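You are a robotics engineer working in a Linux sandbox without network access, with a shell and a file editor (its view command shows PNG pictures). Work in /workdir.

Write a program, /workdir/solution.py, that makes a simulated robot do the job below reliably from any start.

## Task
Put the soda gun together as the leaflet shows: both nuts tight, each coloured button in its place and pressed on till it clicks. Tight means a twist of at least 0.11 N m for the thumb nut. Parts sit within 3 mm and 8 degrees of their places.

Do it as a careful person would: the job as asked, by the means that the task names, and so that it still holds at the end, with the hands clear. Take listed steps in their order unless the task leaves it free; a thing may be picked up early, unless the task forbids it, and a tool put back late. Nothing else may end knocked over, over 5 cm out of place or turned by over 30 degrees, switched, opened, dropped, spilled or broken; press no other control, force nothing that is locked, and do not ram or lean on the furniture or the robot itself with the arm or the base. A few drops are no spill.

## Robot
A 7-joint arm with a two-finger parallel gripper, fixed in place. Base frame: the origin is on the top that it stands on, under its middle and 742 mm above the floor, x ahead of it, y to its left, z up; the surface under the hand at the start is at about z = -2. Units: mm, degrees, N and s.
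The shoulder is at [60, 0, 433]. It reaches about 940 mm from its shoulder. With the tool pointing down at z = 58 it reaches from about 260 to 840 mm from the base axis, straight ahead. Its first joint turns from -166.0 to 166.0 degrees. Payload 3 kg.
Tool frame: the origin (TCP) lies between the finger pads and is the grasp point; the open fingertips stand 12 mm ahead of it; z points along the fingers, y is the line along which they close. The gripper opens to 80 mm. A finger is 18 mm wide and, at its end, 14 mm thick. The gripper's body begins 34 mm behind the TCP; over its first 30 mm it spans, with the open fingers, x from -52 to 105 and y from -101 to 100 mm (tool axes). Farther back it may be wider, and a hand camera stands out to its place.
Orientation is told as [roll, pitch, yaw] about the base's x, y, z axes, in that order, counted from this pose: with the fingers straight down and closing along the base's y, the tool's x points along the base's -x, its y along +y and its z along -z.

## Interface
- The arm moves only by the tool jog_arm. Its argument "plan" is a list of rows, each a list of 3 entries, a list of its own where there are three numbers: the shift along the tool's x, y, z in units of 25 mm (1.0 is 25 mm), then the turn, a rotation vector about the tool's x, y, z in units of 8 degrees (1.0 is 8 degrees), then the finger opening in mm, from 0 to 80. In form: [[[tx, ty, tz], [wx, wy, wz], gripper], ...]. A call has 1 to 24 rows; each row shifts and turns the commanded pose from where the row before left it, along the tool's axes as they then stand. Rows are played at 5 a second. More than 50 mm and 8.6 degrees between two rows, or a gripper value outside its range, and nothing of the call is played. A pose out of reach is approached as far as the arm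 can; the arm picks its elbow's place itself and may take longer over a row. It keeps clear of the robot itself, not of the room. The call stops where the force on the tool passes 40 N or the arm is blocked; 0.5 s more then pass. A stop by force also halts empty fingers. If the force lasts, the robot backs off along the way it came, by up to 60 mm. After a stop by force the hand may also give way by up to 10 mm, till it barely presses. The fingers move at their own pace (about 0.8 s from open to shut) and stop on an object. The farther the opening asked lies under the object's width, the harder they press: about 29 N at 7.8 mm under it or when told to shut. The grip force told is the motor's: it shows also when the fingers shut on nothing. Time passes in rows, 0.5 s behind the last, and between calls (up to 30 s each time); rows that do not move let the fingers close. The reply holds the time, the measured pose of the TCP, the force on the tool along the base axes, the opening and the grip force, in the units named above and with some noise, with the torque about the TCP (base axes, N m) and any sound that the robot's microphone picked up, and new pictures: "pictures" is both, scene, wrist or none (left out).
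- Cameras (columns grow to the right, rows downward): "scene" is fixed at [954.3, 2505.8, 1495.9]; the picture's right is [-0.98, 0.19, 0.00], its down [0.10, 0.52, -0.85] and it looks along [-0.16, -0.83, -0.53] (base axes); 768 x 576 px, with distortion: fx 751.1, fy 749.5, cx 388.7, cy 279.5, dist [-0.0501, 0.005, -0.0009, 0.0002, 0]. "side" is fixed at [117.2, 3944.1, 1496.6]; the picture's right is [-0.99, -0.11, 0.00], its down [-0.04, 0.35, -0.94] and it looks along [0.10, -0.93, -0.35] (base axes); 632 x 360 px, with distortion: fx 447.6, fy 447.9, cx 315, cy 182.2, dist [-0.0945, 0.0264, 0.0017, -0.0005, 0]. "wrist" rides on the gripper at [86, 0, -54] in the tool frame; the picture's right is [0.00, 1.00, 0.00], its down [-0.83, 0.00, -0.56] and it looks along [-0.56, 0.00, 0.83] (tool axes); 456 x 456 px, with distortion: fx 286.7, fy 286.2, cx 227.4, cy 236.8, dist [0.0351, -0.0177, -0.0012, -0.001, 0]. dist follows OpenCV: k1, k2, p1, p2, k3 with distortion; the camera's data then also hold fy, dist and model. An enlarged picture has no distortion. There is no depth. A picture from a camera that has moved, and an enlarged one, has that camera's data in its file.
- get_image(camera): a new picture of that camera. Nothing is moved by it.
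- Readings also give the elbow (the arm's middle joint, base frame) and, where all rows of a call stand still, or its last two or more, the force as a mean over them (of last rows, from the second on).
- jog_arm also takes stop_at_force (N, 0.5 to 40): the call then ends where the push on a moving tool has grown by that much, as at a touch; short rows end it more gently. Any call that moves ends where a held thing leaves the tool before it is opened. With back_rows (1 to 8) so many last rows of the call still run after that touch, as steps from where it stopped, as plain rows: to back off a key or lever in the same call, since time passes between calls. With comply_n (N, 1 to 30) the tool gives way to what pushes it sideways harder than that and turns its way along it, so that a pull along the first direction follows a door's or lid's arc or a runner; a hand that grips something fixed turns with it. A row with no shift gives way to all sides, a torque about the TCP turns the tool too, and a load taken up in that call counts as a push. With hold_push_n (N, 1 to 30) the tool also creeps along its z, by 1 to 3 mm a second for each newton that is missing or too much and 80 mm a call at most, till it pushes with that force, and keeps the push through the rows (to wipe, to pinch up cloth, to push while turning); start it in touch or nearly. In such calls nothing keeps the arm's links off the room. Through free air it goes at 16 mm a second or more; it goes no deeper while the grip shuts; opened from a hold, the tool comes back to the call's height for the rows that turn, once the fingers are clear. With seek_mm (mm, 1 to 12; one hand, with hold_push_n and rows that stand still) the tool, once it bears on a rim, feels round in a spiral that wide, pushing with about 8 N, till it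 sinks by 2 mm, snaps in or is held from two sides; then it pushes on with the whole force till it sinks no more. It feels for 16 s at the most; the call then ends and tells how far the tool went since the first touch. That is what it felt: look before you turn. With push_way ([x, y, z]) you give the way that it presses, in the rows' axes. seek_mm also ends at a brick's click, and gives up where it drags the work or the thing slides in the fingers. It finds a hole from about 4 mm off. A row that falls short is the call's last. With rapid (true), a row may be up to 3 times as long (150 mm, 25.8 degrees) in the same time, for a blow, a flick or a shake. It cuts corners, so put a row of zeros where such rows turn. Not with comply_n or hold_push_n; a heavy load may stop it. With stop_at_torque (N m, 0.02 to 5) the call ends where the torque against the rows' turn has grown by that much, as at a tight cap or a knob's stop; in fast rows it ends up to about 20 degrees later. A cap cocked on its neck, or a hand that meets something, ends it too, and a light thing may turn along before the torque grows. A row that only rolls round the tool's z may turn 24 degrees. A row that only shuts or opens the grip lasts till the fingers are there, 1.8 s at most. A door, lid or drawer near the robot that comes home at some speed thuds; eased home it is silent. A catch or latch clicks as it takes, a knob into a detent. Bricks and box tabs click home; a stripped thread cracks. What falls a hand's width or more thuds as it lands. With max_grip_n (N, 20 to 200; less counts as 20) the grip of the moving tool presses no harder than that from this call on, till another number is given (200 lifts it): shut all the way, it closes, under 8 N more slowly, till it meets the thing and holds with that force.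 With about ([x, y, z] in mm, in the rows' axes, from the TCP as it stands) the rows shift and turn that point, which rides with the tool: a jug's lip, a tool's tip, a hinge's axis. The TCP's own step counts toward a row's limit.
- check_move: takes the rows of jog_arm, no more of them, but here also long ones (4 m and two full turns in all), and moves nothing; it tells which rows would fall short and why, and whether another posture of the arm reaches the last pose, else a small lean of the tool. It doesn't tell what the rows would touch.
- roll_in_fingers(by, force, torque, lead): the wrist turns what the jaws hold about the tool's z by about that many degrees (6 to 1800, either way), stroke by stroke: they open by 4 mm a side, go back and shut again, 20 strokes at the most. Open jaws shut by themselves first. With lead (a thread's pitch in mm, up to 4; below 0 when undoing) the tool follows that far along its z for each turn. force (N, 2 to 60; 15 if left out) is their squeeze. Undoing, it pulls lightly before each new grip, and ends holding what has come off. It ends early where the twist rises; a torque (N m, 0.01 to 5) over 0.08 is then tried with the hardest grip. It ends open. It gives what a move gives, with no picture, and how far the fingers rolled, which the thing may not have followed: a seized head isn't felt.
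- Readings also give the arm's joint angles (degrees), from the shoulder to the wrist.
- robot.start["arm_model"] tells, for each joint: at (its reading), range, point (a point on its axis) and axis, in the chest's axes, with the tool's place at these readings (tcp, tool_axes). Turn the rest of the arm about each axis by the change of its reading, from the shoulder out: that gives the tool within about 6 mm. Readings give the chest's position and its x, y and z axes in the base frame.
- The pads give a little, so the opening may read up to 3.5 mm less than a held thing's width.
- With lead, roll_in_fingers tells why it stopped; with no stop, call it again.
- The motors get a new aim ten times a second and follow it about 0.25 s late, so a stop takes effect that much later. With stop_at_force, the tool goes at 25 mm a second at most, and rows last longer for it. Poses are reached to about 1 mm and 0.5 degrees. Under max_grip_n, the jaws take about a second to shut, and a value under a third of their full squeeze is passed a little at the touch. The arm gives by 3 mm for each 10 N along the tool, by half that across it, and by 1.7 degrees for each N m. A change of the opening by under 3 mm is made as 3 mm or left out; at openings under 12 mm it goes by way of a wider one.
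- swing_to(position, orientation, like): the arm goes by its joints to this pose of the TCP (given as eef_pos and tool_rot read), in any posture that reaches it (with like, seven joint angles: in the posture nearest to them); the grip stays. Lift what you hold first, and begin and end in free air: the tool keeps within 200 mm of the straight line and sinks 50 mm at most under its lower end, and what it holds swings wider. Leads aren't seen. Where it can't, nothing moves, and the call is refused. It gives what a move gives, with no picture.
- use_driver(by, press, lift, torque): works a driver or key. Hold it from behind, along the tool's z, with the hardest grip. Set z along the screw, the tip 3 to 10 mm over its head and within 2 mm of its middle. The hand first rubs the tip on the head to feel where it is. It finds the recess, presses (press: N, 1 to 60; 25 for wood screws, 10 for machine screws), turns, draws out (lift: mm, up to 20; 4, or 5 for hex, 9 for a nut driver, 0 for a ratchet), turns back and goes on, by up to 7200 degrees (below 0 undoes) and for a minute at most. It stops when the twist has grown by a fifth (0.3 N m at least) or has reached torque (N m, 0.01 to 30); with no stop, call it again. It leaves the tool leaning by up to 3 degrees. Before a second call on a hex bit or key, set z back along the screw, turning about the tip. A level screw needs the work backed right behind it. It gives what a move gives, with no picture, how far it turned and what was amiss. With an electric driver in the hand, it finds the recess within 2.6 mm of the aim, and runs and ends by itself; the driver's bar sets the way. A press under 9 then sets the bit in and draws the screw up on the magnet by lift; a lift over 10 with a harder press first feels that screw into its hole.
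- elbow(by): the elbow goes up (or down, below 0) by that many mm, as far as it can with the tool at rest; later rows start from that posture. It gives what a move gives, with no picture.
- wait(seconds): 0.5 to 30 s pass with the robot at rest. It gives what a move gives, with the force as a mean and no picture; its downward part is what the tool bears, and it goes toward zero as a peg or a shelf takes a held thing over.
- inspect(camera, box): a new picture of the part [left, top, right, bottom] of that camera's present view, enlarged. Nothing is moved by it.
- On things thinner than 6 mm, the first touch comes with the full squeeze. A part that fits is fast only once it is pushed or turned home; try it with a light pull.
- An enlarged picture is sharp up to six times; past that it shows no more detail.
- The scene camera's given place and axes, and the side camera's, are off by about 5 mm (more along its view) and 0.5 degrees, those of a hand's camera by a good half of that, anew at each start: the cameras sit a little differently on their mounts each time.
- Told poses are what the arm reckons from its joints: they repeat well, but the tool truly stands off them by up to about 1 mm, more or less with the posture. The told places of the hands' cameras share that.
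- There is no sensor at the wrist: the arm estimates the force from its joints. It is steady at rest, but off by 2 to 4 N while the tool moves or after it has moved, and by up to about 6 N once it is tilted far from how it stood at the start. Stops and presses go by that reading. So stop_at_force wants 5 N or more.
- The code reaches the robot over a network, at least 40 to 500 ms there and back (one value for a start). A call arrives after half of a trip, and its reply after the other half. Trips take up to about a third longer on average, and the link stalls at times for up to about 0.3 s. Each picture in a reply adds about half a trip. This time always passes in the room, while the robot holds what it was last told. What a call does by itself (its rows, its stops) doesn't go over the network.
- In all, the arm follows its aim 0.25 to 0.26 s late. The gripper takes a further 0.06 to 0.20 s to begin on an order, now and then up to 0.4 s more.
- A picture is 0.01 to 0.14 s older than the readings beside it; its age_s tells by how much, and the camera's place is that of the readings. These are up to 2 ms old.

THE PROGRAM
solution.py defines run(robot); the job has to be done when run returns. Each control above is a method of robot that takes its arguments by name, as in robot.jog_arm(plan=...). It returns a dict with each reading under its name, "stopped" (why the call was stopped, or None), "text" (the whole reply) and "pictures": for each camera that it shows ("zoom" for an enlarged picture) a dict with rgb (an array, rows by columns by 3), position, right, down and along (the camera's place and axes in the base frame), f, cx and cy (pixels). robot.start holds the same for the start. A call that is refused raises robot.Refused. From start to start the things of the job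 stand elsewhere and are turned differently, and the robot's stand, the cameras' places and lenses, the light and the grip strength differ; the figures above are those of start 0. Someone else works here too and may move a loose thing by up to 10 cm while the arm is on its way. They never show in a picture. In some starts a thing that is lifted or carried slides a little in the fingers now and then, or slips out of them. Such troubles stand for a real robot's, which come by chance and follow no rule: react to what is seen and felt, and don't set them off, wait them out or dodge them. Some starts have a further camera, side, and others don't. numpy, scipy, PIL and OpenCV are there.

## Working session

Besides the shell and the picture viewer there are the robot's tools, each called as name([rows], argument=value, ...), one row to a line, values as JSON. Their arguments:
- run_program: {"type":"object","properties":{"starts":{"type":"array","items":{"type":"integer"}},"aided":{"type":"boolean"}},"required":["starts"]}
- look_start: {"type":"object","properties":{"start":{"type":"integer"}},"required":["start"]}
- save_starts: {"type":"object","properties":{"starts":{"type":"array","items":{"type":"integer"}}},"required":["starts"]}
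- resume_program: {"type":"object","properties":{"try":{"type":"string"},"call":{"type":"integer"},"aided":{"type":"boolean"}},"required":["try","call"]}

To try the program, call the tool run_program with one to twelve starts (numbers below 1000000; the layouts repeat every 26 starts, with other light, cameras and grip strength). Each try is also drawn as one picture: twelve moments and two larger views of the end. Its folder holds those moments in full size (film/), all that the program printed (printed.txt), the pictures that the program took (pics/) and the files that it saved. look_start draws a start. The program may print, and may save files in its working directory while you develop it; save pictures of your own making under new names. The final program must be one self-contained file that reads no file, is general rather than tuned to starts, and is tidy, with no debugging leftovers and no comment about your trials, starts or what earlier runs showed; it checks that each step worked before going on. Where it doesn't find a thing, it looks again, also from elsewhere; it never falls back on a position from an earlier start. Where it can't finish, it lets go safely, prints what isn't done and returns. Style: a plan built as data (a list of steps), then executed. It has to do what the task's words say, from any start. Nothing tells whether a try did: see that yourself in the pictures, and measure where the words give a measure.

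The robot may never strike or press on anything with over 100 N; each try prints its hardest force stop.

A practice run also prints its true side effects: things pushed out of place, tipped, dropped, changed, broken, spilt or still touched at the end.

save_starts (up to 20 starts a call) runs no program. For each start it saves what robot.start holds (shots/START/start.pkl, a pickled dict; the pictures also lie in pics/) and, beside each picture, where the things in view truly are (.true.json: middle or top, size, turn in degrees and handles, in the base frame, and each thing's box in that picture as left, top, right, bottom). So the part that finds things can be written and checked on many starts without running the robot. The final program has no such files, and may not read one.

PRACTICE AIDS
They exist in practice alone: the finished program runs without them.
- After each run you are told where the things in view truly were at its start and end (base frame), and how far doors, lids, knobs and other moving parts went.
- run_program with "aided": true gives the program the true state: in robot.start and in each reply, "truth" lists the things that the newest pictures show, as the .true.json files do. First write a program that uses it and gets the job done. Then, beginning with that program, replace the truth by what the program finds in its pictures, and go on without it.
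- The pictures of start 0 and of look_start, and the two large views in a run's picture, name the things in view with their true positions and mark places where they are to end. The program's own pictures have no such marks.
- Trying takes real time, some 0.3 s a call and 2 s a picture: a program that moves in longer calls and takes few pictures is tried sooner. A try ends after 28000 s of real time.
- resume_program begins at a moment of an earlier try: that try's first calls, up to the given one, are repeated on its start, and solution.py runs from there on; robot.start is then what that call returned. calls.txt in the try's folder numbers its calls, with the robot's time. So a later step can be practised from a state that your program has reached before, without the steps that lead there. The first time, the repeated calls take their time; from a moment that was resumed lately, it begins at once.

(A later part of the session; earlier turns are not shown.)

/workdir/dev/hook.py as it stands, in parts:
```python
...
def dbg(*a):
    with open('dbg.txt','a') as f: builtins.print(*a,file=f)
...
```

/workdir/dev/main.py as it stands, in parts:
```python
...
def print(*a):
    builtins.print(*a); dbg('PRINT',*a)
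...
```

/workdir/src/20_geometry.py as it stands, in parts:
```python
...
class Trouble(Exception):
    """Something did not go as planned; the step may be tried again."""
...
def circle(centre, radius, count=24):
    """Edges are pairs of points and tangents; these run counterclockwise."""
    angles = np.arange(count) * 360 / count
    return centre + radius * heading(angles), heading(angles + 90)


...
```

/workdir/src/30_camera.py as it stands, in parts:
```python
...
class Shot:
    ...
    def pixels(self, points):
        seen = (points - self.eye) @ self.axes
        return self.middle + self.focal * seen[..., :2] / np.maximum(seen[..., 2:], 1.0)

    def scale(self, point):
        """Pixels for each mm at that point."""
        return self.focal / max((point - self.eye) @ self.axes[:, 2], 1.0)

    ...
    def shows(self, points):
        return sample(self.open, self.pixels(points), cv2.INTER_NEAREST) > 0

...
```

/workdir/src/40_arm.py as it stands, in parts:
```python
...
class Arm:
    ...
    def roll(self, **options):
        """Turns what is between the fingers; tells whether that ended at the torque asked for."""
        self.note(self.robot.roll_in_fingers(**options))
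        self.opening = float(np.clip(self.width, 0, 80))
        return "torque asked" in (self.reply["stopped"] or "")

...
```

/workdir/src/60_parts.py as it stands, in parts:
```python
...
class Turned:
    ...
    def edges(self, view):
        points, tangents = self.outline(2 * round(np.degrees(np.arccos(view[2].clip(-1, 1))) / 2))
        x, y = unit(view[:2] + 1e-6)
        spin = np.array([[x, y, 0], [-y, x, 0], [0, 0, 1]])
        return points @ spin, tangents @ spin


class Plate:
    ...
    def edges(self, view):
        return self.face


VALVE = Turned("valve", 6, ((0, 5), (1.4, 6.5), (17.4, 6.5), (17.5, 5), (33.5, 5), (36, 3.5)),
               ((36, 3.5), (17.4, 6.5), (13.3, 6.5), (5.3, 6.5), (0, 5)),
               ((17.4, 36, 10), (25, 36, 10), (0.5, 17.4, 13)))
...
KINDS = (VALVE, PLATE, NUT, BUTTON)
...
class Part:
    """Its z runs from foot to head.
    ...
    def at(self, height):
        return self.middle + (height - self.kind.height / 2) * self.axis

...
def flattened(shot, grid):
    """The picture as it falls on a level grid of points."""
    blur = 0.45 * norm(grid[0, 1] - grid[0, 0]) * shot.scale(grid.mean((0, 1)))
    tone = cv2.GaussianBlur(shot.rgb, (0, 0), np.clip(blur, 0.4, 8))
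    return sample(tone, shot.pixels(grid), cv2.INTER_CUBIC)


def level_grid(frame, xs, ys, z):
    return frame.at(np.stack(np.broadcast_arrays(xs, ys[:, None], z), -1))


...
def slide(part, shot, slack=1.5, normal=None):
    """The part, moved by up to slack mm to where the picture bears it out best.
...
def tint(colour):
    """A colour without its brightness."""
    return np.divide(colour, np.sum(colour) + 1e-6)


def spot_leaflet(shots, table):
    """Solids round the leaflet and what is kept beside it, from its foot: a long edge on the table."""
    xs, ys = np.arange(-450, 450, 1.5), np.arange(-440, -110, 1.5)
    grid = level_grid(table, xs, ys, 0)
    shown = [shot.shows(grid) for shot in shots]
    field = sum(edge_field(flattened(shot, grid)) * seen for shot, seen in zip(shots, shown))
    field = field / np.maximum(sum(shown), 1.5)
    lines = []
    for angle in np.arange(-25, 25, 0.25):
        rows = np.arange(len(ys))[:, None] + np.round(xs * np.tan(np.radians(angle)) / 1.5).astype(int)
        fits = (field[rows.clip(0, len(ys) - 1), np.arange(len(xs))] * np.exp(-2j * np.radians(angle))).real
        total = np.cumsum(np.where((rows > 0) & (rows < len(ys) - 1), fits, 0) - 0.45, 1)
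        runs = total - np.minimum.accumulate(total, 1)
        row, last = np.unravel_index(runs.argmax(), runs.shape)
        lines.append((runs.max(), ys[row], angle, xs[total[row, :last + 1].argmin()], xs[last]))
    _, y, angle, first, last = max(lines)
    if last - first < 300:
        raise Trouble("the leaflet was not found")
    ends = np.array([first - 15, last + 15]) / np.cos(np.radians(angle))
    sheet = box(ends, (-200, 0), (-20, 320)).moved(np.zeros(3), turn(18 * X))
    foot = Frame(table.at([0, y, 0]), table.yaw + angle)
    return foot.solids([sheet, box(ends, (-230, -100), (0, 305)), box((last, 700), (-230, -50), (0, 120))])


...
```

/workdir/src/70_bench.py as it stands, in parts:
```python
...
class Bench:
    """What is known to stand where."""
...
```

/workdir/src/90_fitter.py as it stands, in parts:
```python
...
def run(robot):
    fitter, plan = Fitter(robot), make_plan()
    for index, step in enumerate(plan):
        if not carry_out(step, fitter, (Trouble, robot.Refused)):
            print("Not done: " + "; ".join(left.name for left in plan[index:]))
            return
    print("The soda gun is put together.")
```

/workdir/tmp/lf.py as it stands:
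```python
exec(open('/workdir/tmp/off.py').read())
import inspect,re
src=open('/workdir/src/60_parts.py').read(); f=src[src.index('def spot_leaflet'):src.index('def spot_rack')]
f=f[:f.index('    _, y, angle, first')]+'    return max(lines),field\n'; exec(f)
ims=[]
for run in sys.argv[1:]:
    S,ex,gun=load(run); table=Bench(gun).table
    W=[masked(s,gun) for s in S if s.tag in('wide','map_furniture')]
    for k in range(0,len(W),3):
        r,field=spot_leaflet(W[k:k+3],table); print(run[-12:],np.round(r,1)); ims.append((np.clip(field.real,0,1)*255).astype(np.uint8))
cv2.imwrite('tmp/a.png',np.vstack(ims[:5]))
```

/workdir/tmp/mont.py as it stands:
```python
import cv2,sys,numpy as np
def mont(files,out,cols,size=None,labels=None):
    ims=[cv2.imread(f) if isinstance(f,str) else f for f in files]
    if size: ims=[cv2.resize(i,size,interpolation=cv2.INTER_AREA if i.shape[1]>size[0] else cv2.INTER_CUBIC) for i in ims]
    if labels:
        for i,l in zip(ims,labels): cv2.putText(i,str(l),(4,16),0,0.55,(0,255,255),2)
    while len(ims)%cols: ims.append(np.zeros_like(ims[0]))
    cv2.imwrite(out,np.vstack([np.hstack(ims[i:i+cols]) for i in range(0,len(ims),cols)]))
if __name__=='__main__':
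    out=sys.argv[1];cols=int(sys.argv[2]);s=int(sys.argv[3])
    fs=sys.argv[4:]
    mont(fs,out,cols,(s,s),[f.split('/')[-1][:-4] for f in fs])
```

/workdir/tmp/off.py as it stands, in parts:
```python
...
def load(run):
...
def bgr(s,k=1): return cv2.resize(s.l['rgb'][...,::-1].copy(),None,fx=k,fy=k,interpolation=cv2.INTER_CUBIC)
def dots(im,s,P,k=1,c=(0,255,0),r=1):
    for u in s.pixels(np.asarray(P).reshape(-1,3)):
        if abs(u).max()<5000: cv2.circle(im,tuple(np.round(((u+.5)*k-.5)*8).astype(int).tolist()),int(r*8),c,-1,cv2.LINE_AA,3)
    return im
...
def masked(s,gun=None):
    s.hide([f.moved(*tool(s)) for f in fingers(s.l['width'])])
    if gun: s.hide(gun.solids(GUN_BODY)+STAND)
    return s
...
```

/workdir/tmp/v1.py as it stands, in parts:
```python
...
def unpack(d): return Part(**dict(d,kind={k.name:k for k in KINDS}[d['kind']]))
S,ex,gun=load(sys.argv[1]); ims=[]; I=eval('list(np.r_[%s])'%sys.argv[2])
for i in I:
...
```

View /workdir/tmp/a.png

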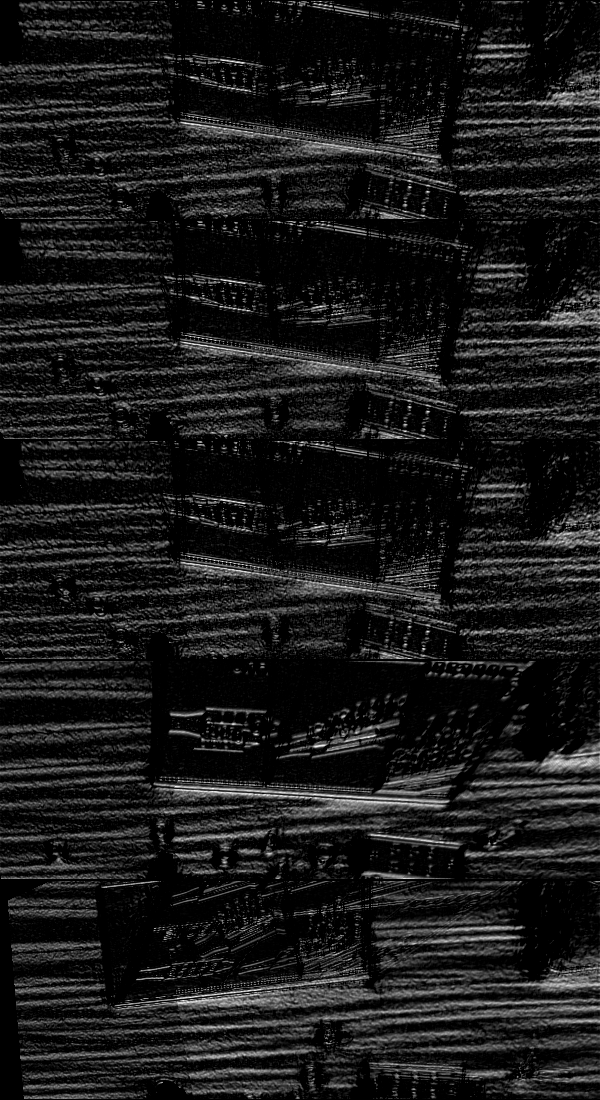

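```bash
cd /workdir && python3 - <<'E'
s=open('src/60_parts.py').read()
old=s[s.index("def spot_leaflet"):s.index("    _, y, angle, first, last")]
new='''def spot_leaflet(shots, table):
    """Solids round the leaflet and what is kept beside it, from its foot: where wood meets paper."""
    xs, ys = np.arange(-450, 450, 1.5), np.arange(-440, -110, 1.5)
    grid = level_grid(table, xs, ys, 0)
    shown = [shot.shows(grid) for shot in shots]
    colours = sum(flattened(shot, grid).clip(1) * (seen[..., None] + 1e-3) for shot, seen in zip(shots, shown))
    brown = np.log(colours[..., 0] / colours[..., 1])
    steps = ((np.roll(brown, -3, 0) - np.roll(brown, 3, 0)) / 0.2).clip(-1, 1) * np.any(shown, 0)
    steps[:3] = steps[-3:] = 0
    lines = []
    for angle in np.arange(-25, 25, 0.25):
        rows = np.arange(len(ys))[:, None] + np.round(xs * np.tan(np.radians(angle)) / 1.5).astype(int)
        total = np.cumsum(steps[rows.clip(0, len(ys) - 1), np.arange(len(xs))] - 0.3, 1)
        runs = total - np.minimum.accumulate(total, 1)
        row, last = np.unravel_index(runs.argmax(), runs.shape)
        lines.append((runs.max(), ys[row], angle, xs[total[row, :last + 1].argmin()], xs[last]))
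'''
open('src/60_parts.py','w').write(s.replace(old,new))
E
sed -i "s/return max(lines),field/return max(lines),steps/" tmp/lf.py; ls runs | tr '\n' ' '; python3 tmp/lf.py 026_start3 026_start10 026_start15 026_start17 026_start7 026_start23 021_start12 $(cd runs; ls -d 018* 017*)
```

```text
002_start1 004_start8 005_start8 006_start1 006_start16 006_start4 006_start8 007_start8 008_start11 008_start9 009_start0 009_start1 009_start10 009_start12 009_start2 009_start3 009_start4 009_start5 009_start6 009_start7 009_start8 009_start9 010_start13 010_start14 010_start15 010_start17 010_start18 010_start19 010_start20 010_start21 010_start22 010_start23 010_start24 010_start25 011_start0 012_start0 013_start0 015_start0 016_start0 017_start0 018_start26 018_start29 018_start32 018_start67 019_start12 020_start12 021_start12 022_start12 023_start12 024_start0 025_start0 026_start10 026_start15 026_start17 026_start23 026_start3 026_start7 026_start3 [ 203.1 -240.5    3.5 -223.5  225. ]
026_start10 [ 161.9 -282.5   -5.5 -283.5  105. ]
026_start15 [ 193.  -242.     5.5 -180.   256.5]
026_start17 [  86.3 -276.5   -4.8 -294.   135. ]
026_start7 [ 174.  -233.     8.5 -187.5  211.5]
026_start7 [ 170.6 -233.     8.5 -187.5  213. ]
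026_start7 [ 168.8 -233.     8.5 -187.5  213. ]
026_start23 [ 148.6 -261.5    1.5 -195.   244.5]
021_start12 [  91.  -264.5    7.2 -135.   303. ]
018_start26 [ 236.7 -270.5   -4.8 -246.   448.5]Traceback (most recent call last):
  File "/workdir/tmp/lf.py", line 7, in <module>
    S,ex,gun=load(run); table=Bench(gun).table
                              ~~~~~^^^^^
  File "/workdir/src/70_bench.py", line 19, in __init__
    self.table = Frame(gun.origin - GUN_HEIGHT * Z, gun.yaw)
                       ^^^^^^^^^^
AttributeError: 'NoneType' object has no attribute 'origin'
```

View /workdir/tmp/a.png

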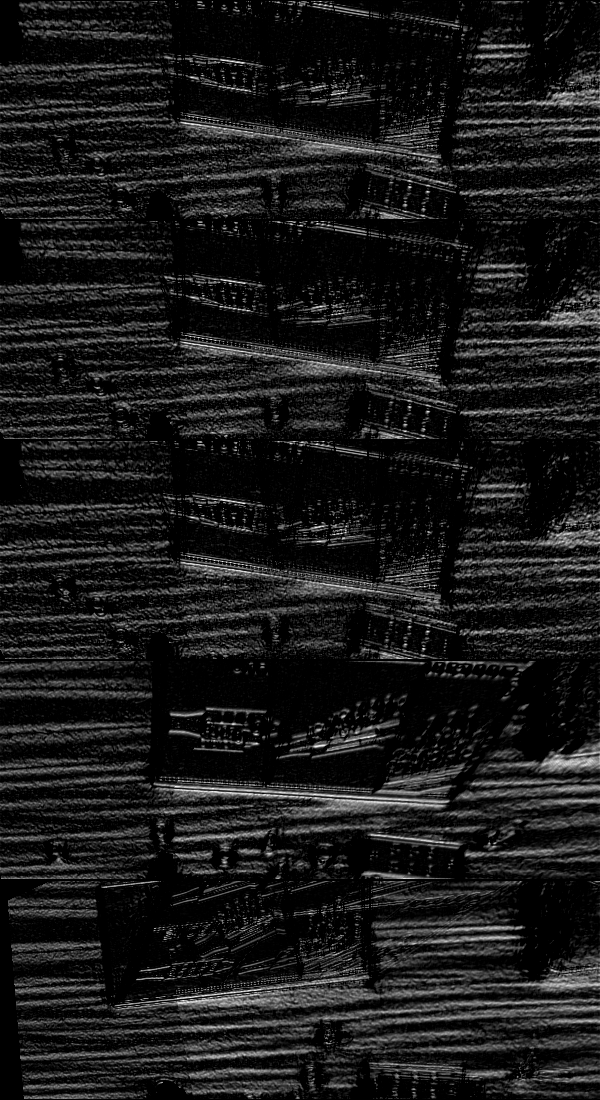

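```bash
cd /workdir && python3 - <<'E'
s=open('src/60_parts.py').read()
s=s.replace("""    steps = ((np.roll(brown, -3, 0) - np.roll(brown, 3, 0)) / 0.2).clip(-1, 1) * np.any(shown, 0)
    steps[:3] = steps[-3:] = 0
""","""    steps = np.pad(np.tanh((brown[4:] - brown[:-4]) / 0.15), ((2, 2), (0, 0))) * np.any(shown, 0)
""")
open('src/60_parts.py','w').write(s)
s=open('tmp/lf.py').read()
s=s.replace("table=Bench(gun).table","\n    if not gun: continue\n    table=Bench(gun).table").replace("ims.append((np.clip(field.real,0,1)*255).astype(np.uint8))","""im=cv2.cvtColor((np.clip(field.real,0,1)*255).astype(np.uint8),8); _,y,a,f,l=r
        for x in (f,l): cv2.circle(im,(int((x+450)/1.5),int((y+x*np.tan(np.radians(a))+440)/1.5)),6,(0,255,0),2)
        ims.append(im)""").replace("cv2.imwrite('tmp/a.png',np.vstack(ims[:5]))","mont(ims,'tmp/a.png',4,(300,110),[str(i) for i in range(len(ims))])").replace("print(run[-12:],np.round(r,1))","print(len(ims),run[-12:],np.round(r,1),r[4]-r[3])")
open('tmp/lf.py','w').write(s)
E
python3 tmp/lf.py $(cd runs; ls -d 026* 021* 018* 017* 009* 010*)
```

```text
0 009_start0 [ 120.1 -272.    -5.2 -247.5  208.5] 456.0
1 009_start0 [  27.  -162.5  -16.   240.   448.5] 208.5
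2 009_start10 [ 157.3 -284.    -6.  -289.5  105. ] 394.5
3 009_start10 [  10.6 -171.5   -9.5  171.   255. ] 84.0
4 009_start12 [ 130.7 -264.5    7.5 -135.   304.5] 439.5
5 009_start12 [  42.8 -186.5   21.    87.   189. ] 102.0
6 009_start2 [ 161.5 -264.5   -1.8 -178.5  217.5] 396.0
7 009_start2 [  54.1 -194.    -5.2  211.5  448.5] 237.0
8 009_start3 [ 165.7 -239.     3.5 -228.   219. ] 447.0
9 009_start3 [  71.2 -165.5   11.  -450.  -156. ] 294.0
10 009_start4 [ 105.6 -234.5  -10.8 -210.   241.5] 451.5
11 009_start4 [  42.9 -237.5  -11.  -208.5  -24. ] 184.5
12 009_start5 [ 145.  -257.     3.2 -220.5  190.5] 411.0
13 009_start5 [  55.3 -182.    -7.2  201.   448.5] 247.5
14 009_start6 [  86.2 -228.5    1.5 -336.   108. ] 444.0
15 009_start6 [ 103.7 -231.5    1.  -292.5  111. ] 403.5
16 009_start7 [ 164.2 -233.     8.5 -181.5  217.5] 399.0
17 009_start7 [  80.9 -168.5  -14.2  139.5  448.5] 309.0
18 009_start8 [ 162.1 -252.5   -1.8 -246.   214.5] 460.5
19 009_start8 [  64.3 -174.5  -13.5  256.5  448.5] 192.0
20 009_start9 [  75.7 -278.   -10.  -304.5  103.5] 408.0
21 009_start9 [  66.6 -140.    -0.2   64.5  216. ] 151.5
22 010_start13 [ 148.  -276.5   -8.2 -286.5  105. ] 391.5
23 010_start13 [  86.  -278.    -8.5 -282.   -18. ] 264.0
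24 010_start14 [ 180.  -260.     2.5 -130.5  298.5] 429.0
25 010_start14 [  89.  -260.     2.8 -109.5  196.5] 306.0
26 010_start15 [ 162.6 -240.5    5.5 -178.5  258. ] 436.5
27 010_start15 [  58.6 -240.5    5.8   67.5  253.5] 186.0
28 010_start17 [ 116.3 -275.    -4.5 -295.5  135. ] 430.5
29 010_start17 [  28.3 -156.5  -18.   270.   448.5] 178.5
30 010_start18 [ 151.6 -264.5   10.5 -202.5  193.5] 396.0
31 010_start18 [  60.  -152.     9.8  -18.   115.5] 133.5
32 010_start19 [ 181.9 -258.5   -0.8 -142.5  304.5] 447.0
33 010_start19 [  64.4 -170.   -13.2  198.   448.5] 250.5
34 010_start20 [ 143.3 -228.5   -5.2 -120.   300. ] 420.0
35 010_start20 [  48.2 -225.5   -7.    25.5  174. ] 148.5
36 010_start21 [ 115.4 -242.    -6.  -147.   276. ] 423.0
37 010_start21 [  48.6 -245.    -6.  -147.    16.5] 163.5
38 010_start22 [ 182.8 -242.     3.2 -202.5  244.5] 447.0
39 010_start22 [  37.4 -239.     0.5   21.   118.5] 97.5
40 010_start23 [ 156.  -258.5    1.5 -196.5  247.5] 444.0
41 010_start23 [  37.9 -195.5   24.5   87.   178.5] 91.5
42 010_start24 [  88.7 -255.5    2.5 -199.5  217.5] 417.0
43 010_start24 [  22.1 -245.    23.8  199.5  297. ] 97.5
44 010_start25 [ 144.7 -270.5   11.2 -175.5  238.5] 414.0
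45 010_start25 [  67.  -173.   -12.   133.5  439.5] 306.0
46 018_start26 [ 200.2 -270.5   -4.8 -246.   448.5] 694.5
47 018_start32 [ 162.9 -228.5    1.5 -349.5  111. ] 460.5
48 018_start67 [  27.  -240.5    5.2 -178.5  252. ] 430.5
49 021_start12 [  99.7 -264.5    7.5 -135.   301.5] 436.5
50 026_start10 [ 142.2 -284.    -6.2 -283.5  108. ] 391.5
51 026_start15 [ 155.3 -240.5    5.5 -180.   256.5] 436.5
52 026_start17 [  96.2 -275.    -4.8 -292.5  135. ] 427.5
53 026_start23 [ 138.  -260.     1.5 -195.   244.5] 439.5
54 026_start3 [ 159.7 -240.5    3.5 -223.5  225. ] 448.5
55 026_start7 [ 123.1 -233.     8.2 -184.5  211.5] 396.0
56 026_start7 [ 123.5 -233.     8.2 -184.5  213. ] 397.5
57 026_start7 [ 117.5 -231.5    8.  -183.   211.5] 394.5
```

```bash
cd /workdir && cat > tmp/t.py <<'E'
exec(open('/workdir/tmp/off.py').read())
ims=[]
for run in ['018_start26','018_start67','026_start17']:
    S,ex,gun=load(run); ims+=[bgr(s) for s in S if s.tag in('wide','map_furniture')][:3]
mont(ims,'tmp/a.png',3,(300,300),['']*9)
E
python3 tmp/t.py
```

```text
(no output)
```

View /workdir/tmp/a.png

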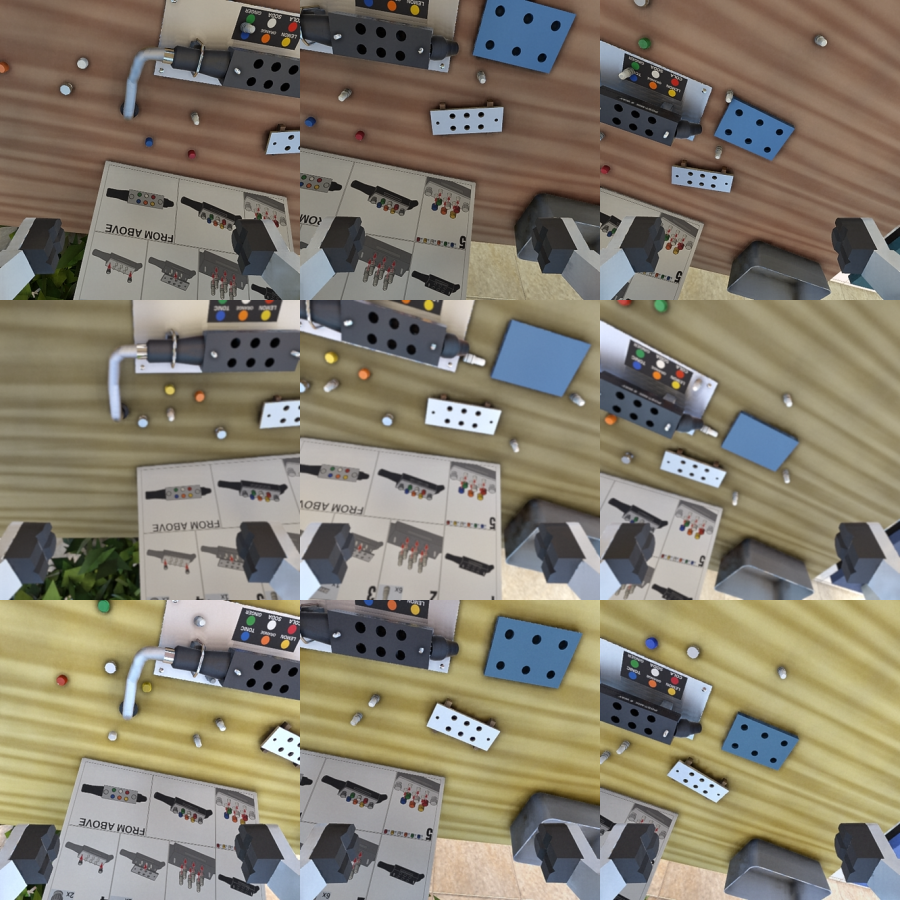

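```bash
cd /workdir && python3 - <<'E'
s=open('src/60_parts.py').read()
old=s[s.index("    brown = np.log"):s.index("    ends = np.array([first - 15")]
new='''    hue_steps = norm(tint(colours[4:]) - tint(colours[:-4]), axis=2)
    border = np.pad(np.tanh(hue_steps / 0.06), ((2, 2), (0, 0))) * np.any(shown, 0)
    lines = []
    for angle in np.arange(-25, 25, 0.25):
        rows = np.arange(len(ys))[:, None] + np.round(xs * np.tan(np.radians(angle)) / 1.5).astype(int)
        total = np.cumsum(border[rows.clip(0, len(ys) - 1), np.arange(len(xs))] - 0.35, 1)
        for count in range(240, 330, 3):
            runs = total[:, count:] - total[:, :-count]
            row, first = np.unravel_index(runs.argmax(), runs.shape)
            lines.append((runs.max(), ys[row], angle, xs[first], xs[first + count]))
    score, y, angle, first, last = max(lines)
    if score < 0:
        raise Trouble("the leaflet was not found")
'''
s=s.replace(old,new).replace("np.divide(colour, np.sum(colour) + 1e-6)","np.divide(colour, np.sum(colour, -1, keepdims=True) + 1e-6)")
open('src/60_parts.py','w').write(s)
s=open('tmp/lf.py').read()
s=s.replace("    _, y, angle, first","    score, y, angle, first").replace("max(lines),steps","max(lines),border").replace("range(0,len(W),3)","range(0,min(len(W),3),3)").replace("print(len(ims),run[-12:],np.round(r,1),r[4]-r[3])","print(len(ims),run[9:],np.round(r).astype(int),int(r[4]-r[3]),end=' | ')")
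open('tmp/lf.py','w').write(s)
E
time python3 tmp/lf.py $(cd runs; ls -d 026* 021* 018* 017* 009* 010*)
```

```text
0 0 [ 187 -272   -5 -249  210] 459 | 1 10 [ 166 -284   -6 -291  110] 400 | 2 12 [ 178 -263    7 -138  308] 445 | 3 2 [ 159 -264   -2 -178  218] 396 | 4 3 [ 178 -239    4 -230  220] 450 | 5 4 [ 174 -234  -11 -212  243] 454 | 6 5 [ 154 -257    3 -219  190] 409 | 7 6 [ 172 -228    2 -338  112] 450 | 8 7 [ 150 -233    8 -182  219] 400 | 9 8 [ 180 -252   -2 -248  216] 463 | 10 9 [ 163 -278  -10 -306  108] 414 | 11 13 [ 159 -276   -8 -288  108] 396 | 12 14 [ 160 -260    2 -129  298] 427 | 13 15 [ 173 -240    6 -178  258] 436 | 14 17 [ 185 -275   -5 -303  138] 441 | 15 18 [ 120 -264   10 -202  194] 396 | 16 19 [ 179 -258   -1 -148  306] 454 | 17 20 [ 164 -228   -5 -122  302] 423 | 18 21 [ 154 -242   -6 -147  276] 423 | 19 22 [ 165 -242    3 -202  243] 445 | 20 23 [ 182 -258    2 -198  252] 450 | 21 24 [ 150 -256    2 -201  218] 418 | 22 25 [ 161 -270   11 -177  242] 418 | 23 26 [ 177 -270   -5 -246  208] 454 | 24 32 [ 167 -228    2 -351  112] 463 | 25 67 [ 134 -240    6 -182  255] 436 | 26 12 [ 167 -263    8 -140  302] 441 | 27 10 [ 159 -282   -6 -284  112] 396 | 28 15 [ 171 -240    6 -180  256] 436 | 29 17 [ 181 -275   -5 -294  138] 432 | 30 23 [ 172 -260    2 -201  244] 445 | 31 3 [ 177 -239    4 -225  225] 450 | 32 7 [ 105 -233    8 -184  212] 396 | 
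real	0m22.943s
user	0m22.979s
sys	0m0.297s
```

View /workdir/tmp/a.png

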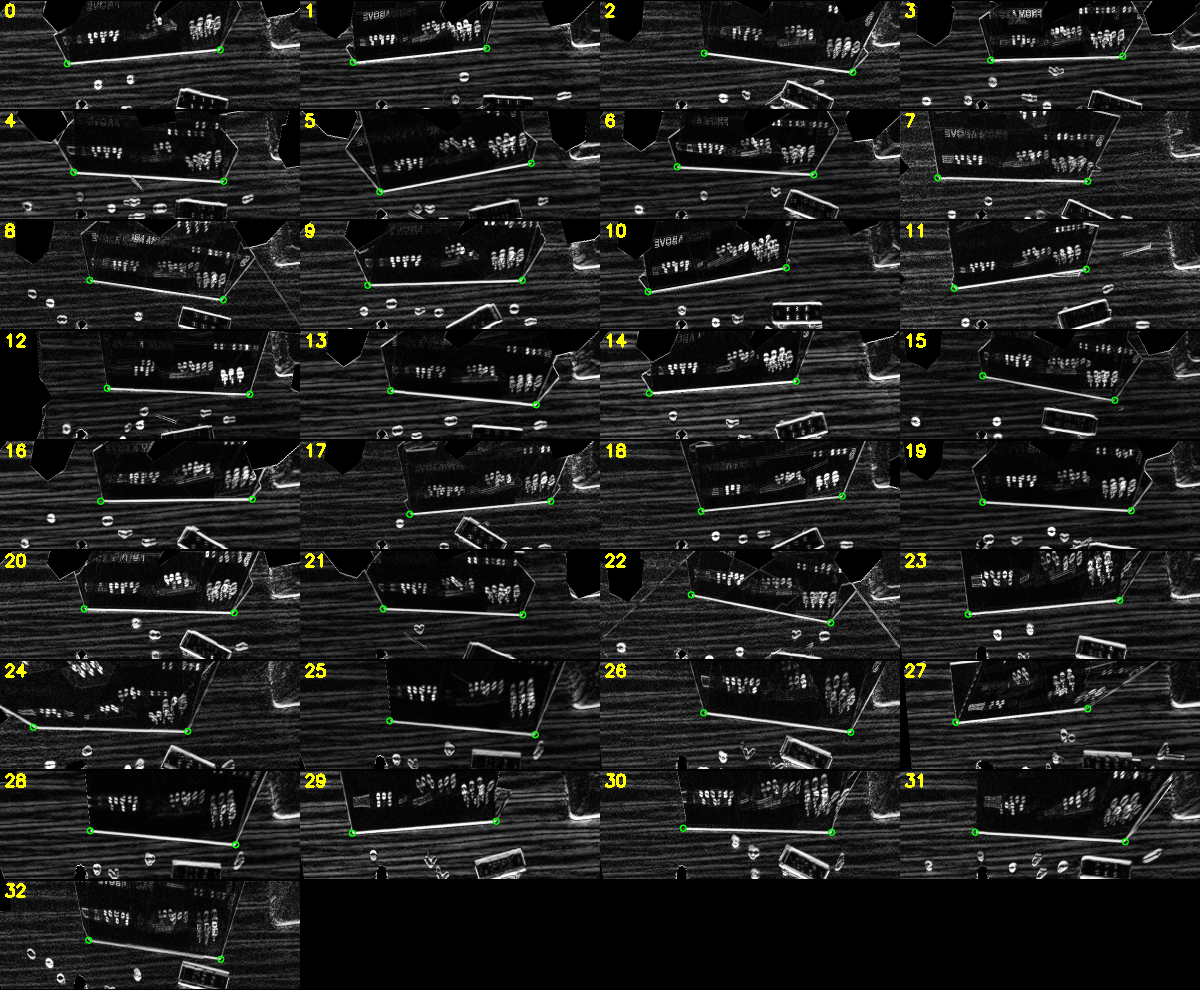

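```bash
cd /workdir && for s in 3 17; do echo == $s; grep -E "^[<>] (examine|sweep)|pic [0-9]+ examine" runs/026_start$s/dbg.txt | sed -e 's/.*pic \([0-9]*\) examine/p\1/' -e 's/> examine/\n>/' -e 's/< examine/</' -e 's/  */ /g' | cut -c1-60 | tr '\n' ' ' | sed 's/ > /\n/g' | sed -n '14,34p' | cut -c1-170; done
```

```text
== 3
valve+1 [132.6 -6.2 -51. ] s0.53 p61 p62 < valve+1 [132.6 -6.3 -51.5] s0.64 [165. 164. 160.] 
valve+1 [-14.9 126. -53.9] s0.29 p63 p64 < NOTHING 
valve+1 [-19.5 125.1 -51.2] s0.28 p65 p66 < NOTHING 
valve+1 [-30.4 168.2 -51.8] s0.26 p67 p68 < NOTHING 
valve-1 [ 55. 47.4 -51.9] s0.26 p69 p70 < valve+1 [ 56.2 46.4 -48.3] s0.49 [172. 158. 146.] 
valve-1 [-30.4 156.5 -51.7] s0.26 p71 p72 < NOTHING 
valve+1 [-32.5 163.7 -52.6] s0.25 p73 p74 < NOTHING
sweep  < sweep valve+1 [-31.6 165.6 -53.5] s0.38 | valve+1 [-16.1 1 
valve+1 [-31.6 165.6 -53.5] s0.38 p99 p100 < NOTHING 
valve+1 [-16.1 127. -53. ] s0.36 p101 p102 < NOTHING 
valve+1 [-15.9 123.5 -53.3] s0.31 p103 p104 < NOTHING 
valve+1 [-18.6 125.9 -51.1] s0.26 p105 p106 < NOTHING
sweep  < sweep valve+1 [-32. 166.6 -53.4] s0.29 | valve+1 [-17. 127 
valve+1 [-32. 166.6 -53.4] s0.29 p134 p135 < NOTHING 
valve+1 [-17. 127.3 -51.7] s0.28 p136 p137 < NOTHING 
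valve+1 [-18.6 125. -50.9] s0.26 p138 p139 < NOTHING 
valve+1 [ 202.3 -157.6 -52.8] s0.25 p140 p141 < NOTHING 
valve+1 [-363.3 -151.5 -52.7] s0.25 p142 p143 < NOTHING
sweep  < sweep valve+1 [-18.2 123.3 -54.2] s0.31 | valve+1 [-115. - 
valve+1 [-18.2 123.3 -54.2] s0.31 p168 p169 < NOTHING 
valve+1 [-115. -144.8 -54.1] s0.26 p170 p171 < NOTHING 
== 17
valve+1 [199.5 158.8 -51.5] s0.51 p61 p62 < valve+1 [199.5 159.3 -51.6] s0.58 [172. 187. 206.] 
valve+1 [-116.8 49.2 -48.4] s0.46 p63 p64 < valve+1 [-116.7 49. -48.7] s0.50 [125. 135. 151.] 
valve+1 [-13. 109.8 -54. ] s0.31 p65 p66 < NOTHING 
valve+1 [-328.4 -81.7 -52.8] s0.31 p67 p68 < NOTHING 
valve+1 [-328.3 -81.8 -53.1] s0.30 p69 p70 < NOTHING 
valve+1 [-262.8 42.9 -54.8] s0.28 p71 p72 < NOTHING 
valve+1 [-15.9 109.7 -53.6] s0.27 p73 p74 < NOTHING
sweep  < sweep valve+1 [-13.5 110.7 -54.6] s0.36 | valve+1 [-258.3  
valve+1 [-13.5 110.7 -54.6] s0.36 p99 p100 < NOTHING 
valve+1 [-258.3 47.1 -52.4] s0.30 p101 p102 < NOTHING 
valve+1 [-15.7 111.3 -52.7] s0.27 p103 p104 < NOTHING 
valve+1 [-164.6 240.5 -53.8] s0.26 p105 p106 < NOTHING
sweep  < sweep valve+1 [-327.9 -81.8 -52.4] s0.31 | valve-1 [-328.5 
valve+1 [-327.9 -81.8 -52.4] s0.31 p134 p135 < NOTHING 
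valve-1 [-328.5 -81.2 -50.2] s0.30 p136 p137 < NOTHING 
valve+1 [-14.7 111.7 -54.2] s0.28 p138 p139 < NOTHING 
valve+1 [-15.6 110.4 -53.5] s0.24 p140 p141 < NOTHING
sweep  < sweep valve+1 [-328.1 -81.4 -52.9] s0.33 | valve+1 [-13.2  
valve+1 [-328.1 -81.4 -52.9] s0.33 p166 p167 < NOTHING 
valve+1 [-13.2 108.7 -53.6] s0.32 p168 p169 < NOTHING 
valve+1 [-13.7 111.4 -53.7] s0.30 p170 p171 < NOTHING 
```

```bash
cd /workdir && cat > tmp/t.py <<'E'
exec(open('/workdir/tmp/off.py').read())
ims=[];lab=[]
for run,p in [('026_start3',(68,-36,-49)),('026_start17',(-74,-28,-49))]:
    S,ex,gun=load(run); P=gun.at(p); n=0
    for i,s in enumerate(S[:135]):
        if s.tag not in('sweep','map_furniture'): continue
        u=s.pixels(P)
        if u.min()<20 or u.max()>s.size-20 or n>=12: continue
        masked(s,gun); n+=1
        im=bgr(s); im[s.open==0]//=2; r=int(45*s.scale(P)); im=cv2.getRectSubPix(im,(2*r,2*r),tuple(u)); ims.append(im)
        lab.append('%d %.2f'%(i,slide(Part(VALVE,P,np.eye(3)),s,2).score))
    while len(ims)%6: ims.append(ims[-1]*0); lab.append('')
mont(ims,'tmp/a.png',6,(200,200),lab)
E
python3 tmp/t.py
```

```text
(no output)
```

View /workdir/tmp/a.png

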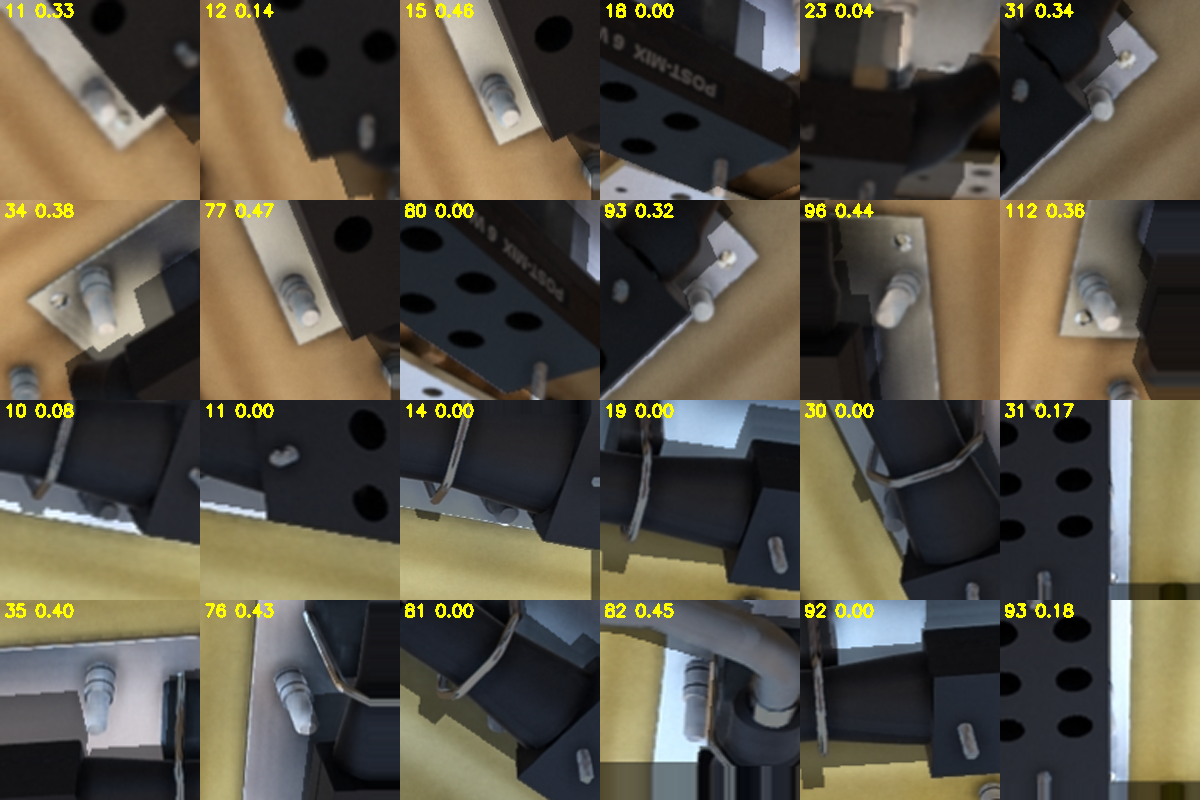

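```bash
cd /workdir && cat > tmp/st.py <<'E'
import re,glob,sys,numpy as np
from collections import defaultdict
D=defaultdict(list); C=[]
for f in sorted(sum((glob.glob('/workdir/runs/%s*/dbg.txt'%a) for a in sys.argv[1:]),[])):
    c=[]
    for l in open(f):
        m=re.match(r'< examine ([a-z ]+)([+-]\d) \[(.*?)\] s([\d.]+) \[(.*?)\]',l)
        if m:
            D[m[1]+m[2]].append(float(m[4]))
            if m[1]=='button': c.append(np.array(m[5].split(),float))
    if c: print(f.split('/')[-2][-9:],' '.join('%d/%d/%d'%tuple(x) for x in sorted(c[:6],key=lambda x:(x[0]-x[1])/x.sum())))
for k,v in D.items(): print(k,len(v),sorted(v)[:10],np.median(v))
E
python3 tmp/st.py 017 018 019 020 021 026
```

```text
1_start12 74/110/64 56/83/134 144/142/154 217/167/77 162/79/53 130/35/53
6_start10 42/89/55 49/68/134 160/158/168 177/150/63 152/85/52 122/40/42
6_start15 43/96/69 33/50/126 151/149/173 159/129/38 138/70/21 122/41/36
6_start17 49/132/90 69/92/196 171/189/214 142/132/34 174/118/39 166/66/50
6_start23 28/67/40 39/64/139 173/159/166 190/145/55 140/62/21 114/27/26
26_start3 58/113/73 50/78/149 180/184/191 190/166/83 206/125/74 173/74/75
26_start7 71/131/90 77/84/137 203/195/194 169/152/59 196/119/51 132/50/36
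button plate+1 7 [0.7, 0.76, 0.79, 0.81, 0.81, 0.83, 0.83] 0.81
button+1 46 [0.59, 0.6, 0.61, 0.62, 0.63, 0.63, 0.63, 0.64, 0.65, 0.65] 0.68
thumb nut+1 14 [0.48, 0.48, 0.49, 0.49, 0.49, 0.5, 0.51, 0.52, 0.58, 0.59] 0.515
valve+1 39 [0.46, 0.48, 0.48, 0.48, 0.48, 0.49, 0.5, 0.51, 0.52, 0.52] 0.56
valve+0 5 [0.55, 0.57, 0.6, 0.61, 0.63] 0.6
button+0 1 [0.41] 0.41
```

```bash
cd /workdir && f() { awk "/^STEP $2/{p=1} p{print} /PRINT/{if(p) exit}" runs/$1/dbg.txt | sed -e "s/{'position[^}]*}//" -e 's/ Tz [-0-9.]*//' | grep -v " wait " | cut -c1-190; }; f 026_start15 "put in valve 6"; f 026_start23 "put in valve 5"; f 026_start10 "put in valve 6" | tail -6
```

```text
STEP put in valve 6 call 319 real 374
> pick valve+0 [125.9 -15.3 -63.7] s0.57
   #320 468.2 jog2 g80  [506.5, 233.9, 128.2] [0.0, -0.2, 0.3] F [0.6, -2.9, 0.4] w 79.4 0.1 q [27, 27, 0, 134, 0, 17, 27]
   #321 474.2 swing_to  [623.6, 311.6, 109.9] [-0.1, -15.1, -136.4] F [-0.5, -0.8, -1.4] w 79.4 0.2 q [28, 50, 1, 88, -5, 55, -190]
   #322 475.1 swing_to  [623.6, 311.1, 61.0] [0.0, -15.1, -136.5] F [-0.8, -1.8, 0.7] w 79.4 0.1 q [28, 57, 1, 84, -6, 52, -189]
> look_again valve+0 [125.9 -15.3 -63.7] s0.57
   #324 pic 82 look_again
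  refine 1 valve+0 [125.9 -15.4 -63.7] s0.62 d [ 0.1 -0.1  0. ]
< look_again valve+0 [125.9 -15.4 -63.7] s0.62
   #325 478.0 jog2 g28  [623.4, 311.0, 60.9] [0.0, -15.1, -136.5] F [-0.7, -1.8, 0.6] w 28.1 0.1 q [28, 57, 1, 85, -6, 52, -189]
   #326 480.7 jog2 g28 {'stop_at_force': 12} [624.1, 311.6, 8.4] [0.0, -15.1, -136.5] F [-0.1, -1.4, -1.7] w 28.1 0.1 q [28, 64, 0, 79, -5, 50, -189]
   #327 481.7 jog2 g28 {'stop_at_force': 12} [623.8, 311.4, 5.8] [0.0, -15.1, -136.5] F [-1.3, -1.1, 0.1] w 28.1 0.1 q [28, 64, 0, 79, -5, 50, -189]
   #328 483.1 jog2 g0  [623.8, 311.4, 5.7] [0.0, -15.1, -136.5] F [-1.4, -1.1, 0.1] w 8.6 29.8 q [28, 64, 0, 79, -5, 50, -189]
   #329 484.9 jog6 g0  [623.5, 311.0, 60.2] [-0.1, -15.2, -136.5] F [0.7, -1.0, -0.9] w 8.6 30.1 q [28, 57, 1, 84, -6, 52, -189]
< pick held [-8.65  0.   12.16] lean 74.9
   #330 486.2 swing_to  [623.4, 311.2, 149.7] [0.0, -15.1, -136.4] F [1.3, -1.4, -2.1] w 8.6 29.5 q [27, 46, 3, 89, -6, 58, -189]
   #331 REFUSED swing_to  it found no way there; nothing moved
   #332 487.3 swing_to  [623.7, 310.8, 189.8] [0.0, -15.1, -136.5] F [-1.6, -0.9, -2.0] w 8.6 30.1 q [26, 42, 4, 90, -7, 62, -189]
   #333 REFUSED swing_to  it found no way there; nothing moved
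   #334 REFUSED swing_to  it found no way there; nothing moved
   #335 490.8 swing_to  [567.9, 191.3, 188.6] [59.2, 21.7, -158.7] F [3.1, 0.3, -1.4] w 8.6 30.3 q [40, 31, -4, 121, -72, 64, -95]
   #336 493.7 swing_to  [478.8, 214.4, 189.7] [0.3, 74.8, -179.3] F [5.1, 2.0, 1.4] w 8.6 30.3 q [53, 21, -12, 151, -137, 66, -2]
   #337 494.9 swing_to  [478.2, 214.9, 134.1] [0.4, 74.8, -179.3] F [4.8, 0.5, -1.6] w 8.6 30.3 q [53, 32, -9, 147, -136, 70, 3]
> check_grip
   #339 pic 83 check_grip
  refine 1 valve+1 [-27.3  13.3  62.6] s0.35 d [-0.3  -0.32  0.  ]
  refine 1 valve+1 [-20.4   7.   65.9] s0.26 d [0.72 0.05 0.27]
< check_grip held [-3.28 -0.29 20.  ] lean 50.0
PRINT put in valve 6: the valve has turned in the fingers
STEP put in valve 5 call 310 real 368
> pick valve+0 [ 82.5 -75.2 -63.5] s0.55
   #311 449.4 jog2 g80  [506.6, 363.7, 134.1] [0.0, 38.0, 162.6] F [-0.1, -0.3, -1.7] w 80.0 0.0 q [96, 52, -49, 128, -6, 4, -93]
   #312 450.6 swing_to  [506.1, 363.6, 192.0] [0.0, 38.0, 162.7] F [-1.2, 0.7, -0.8] w 80.0 0.0 q [101, 44, -55, 131, -9, 8, -95]
   #313 452.5 swing_to  [554.4, 322.2, 119.7] [6.9, 11.0, 142.6] F [-0.3, 0.0, 0.5] w 80.0 0.1 q [60, 42, -24, 113, 8, 32, -108]
   #314 454.2 swing_to  [619.9, 340.3, 191.9] [0.4, -28.0, 130.0] F [-0.1, -1.0, -1.1] w 80.0 0.1 q [25, 41, 0, 94, 32, 56, -125]
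   #315 455.4 swing_to  [620.2, 340.8, 64.2] [-0.2, -28.1, 130.0] F [1.7, -0.5, -0.9] w 80.0 0.0 q [23, 56, 3, 88, 33, 47, -130]
   #316 456.8 jog2 g28  [619.8, 340.8, 63.7] [-0.2, -28.1, 130.0] F [1.4, 0.3, -0.8] w 27.9 0.1 q [23, 56, 3, 88, 33, 47, -130]
   #317 459.4 jog2 g28 {'stop_at_force': 12} [618.9, 340.6, 11.4] [-0.2, -28.1, 130.0] F [2.3, -1.2, 0.3] w 27.9 0.2 q [22, 63, 4, 83, 33, 45, -131]
   #318 460.4 jog2 g28 {'stop_at_force': 12} [619.3, 341.1, 9.1] [-0.2, -28.1, 130.0] F [1.5, -0.7, -0.1] w 27.9 0.1 q [22, 64, 4, 82, 33, 45, -131]
   #319 461.7 jog2 g0  [619.3, 341.2, 9.0] [0.2, -27.8, 129.8] F [0.7, -0.1, -0.6] w 8.6 28.4 q [22, 64, 4, 82, 32, 45, -130]
   #320 463.5 jog6 g0  [619.1, 341.0, 63.8] [0.3, -27.7, 129.7] F [2.1, 0.0, -1.2] w 8.6 28.3 q [23, 56, 3, 88, 33, 48, -129]
< pick held [-5.15  0.   15.02] lean 61.9
   #321 464.6 swing_to  [619.2, 340.3, 111.7] [0.3, -27.7, 129.8] F [1.1, 0.3, -2.4] w 8.6 27.9 q [23, 50, 3, 91, 32, 50, -128]
   #322 467.4 swing_to  [554.6, 261.0, 106.3] [23.8, 33.6, 156.4] F [-0.8, 1.3, -1.3] w 8.6 28.1 q [39, 40, -2, 112, -54, 49, -67]
   #323 470.2 swing_to  [481.0, 340.2, 136.6] [0.1, 62.1, -167.0] F [-0.6, -1.2, -1.2] w 8.6 27.7 q [54, 31, -8, 133, -140, 47, -6]
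> check_grip
   #325 pic 80 check_grip
  refine 1 valve+1 [ 0.1 13.2 63.2] s0.35 d [-0.24  0.21 -0.  ]
  refine 1 valve+1 [ 0.5 12.4 65.2] s0.47 d [-0.27 -0.14  1.82]
< check_grip held [-3.02  0.08 14.62] lean 48.5
PRINT put in valve 5: the valve has turned in the fingers
   #343 570.4 jog2 g0  [571.7, 225.6, 25.5] [0.1, 0.1, 170.0] F [1.2, -2.0, 0.9] w 9.0 32.2 q [24, 48, 0, 116, 1, 15, -147]
   #344 572.5 jog6 g0  [572.0, 225.2, 81.0] [0.0, -0.2, 170.0] F [0.5, -2.1, 0.0] w 9.0 33.1 q [23, 39, 0, 120, 0, 19, -146]
< pick held [ 0.31  0.   14.5 ] lean 0.1
   #345 573.7 swing_to  [572.8, 225.6, 113.9] [0.0, -0.2, 169.9] F [1.7, -1.4, -0.9] w 9.0 33.2 q [23, 35, 0, 122, 0, 22, -146]
   #346 575.2 swing_to  [515.7, 219.5, 127.9] [-0.4, 0.1, 177.0] F [-0.1, -0.7, 0.7] w 0.0 24.8 q [24, 27, 1, 134, 0, 17, -151] heard: thud stopped: the held thing left the tool; the command
PRINT put in valve 6: the held thing left the tool; the commanded pose is now the measured one
```

```bash
cd /workdir && grep -E "pic [0-9]+ check_grip" runs/026_start15/dbg.txt | sed -n 6,9p; grep -E "pic [0-9]+ check_grip" runs/026_start10/dbg.txt | sed -n 6p; grep -B12 "turned in" runs/026_start7/dbg.txt | grep pic; cat > tmp/v2.py <<'E'
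"""v2.py cols w RUN:idx ... pictures from several runs with the best logged fit"""
exec(open('/workdir/tmp/off.py').read())
def unpack(d): return Part(**dict(d,kind={k.name:k for k in KINDS}[d['kind']]))
ims=[];lab=[]
for a in sys.argv[3:]:
    run,idx=a.split('@'); S,ex,gun=load(run)
    for i in eval('list(np.r_[%s])'%idx):
        s=S[i]; im=bgr(s); sc=0
        if s.l.get('parts'):
            p=unpack(s.l['parts'][-1][1]); sc=p.score; dots(im,s,p.edges(s.eye)[0][::2])
        ims.append(im); lab.append('%s %d %s %.2f'%(run[9:],i,s.tag[:8],sc))
w=int(sys.argv[2]); mont(ims,'tmp/a.png',int(sys.argv[1]),(w,w),lab)
E
```

```text
   #339 pic 83 check_grip
   #342 pic 84 check_grip
   #370 pic 88 check_grip
   #396 pic 92 check_grip
   #380 pic 90 check_grip
< pick held [0.32 0.   7.97] lean -0.1
   #661 pic 139 check_grip
```

```bash
cd /workdir && python3 tmp/v2.py 4 300 026_start15@83,84,88,92 026_start23@80 026_start10@90 026_start7@139,140
```

```text
(no output)
```

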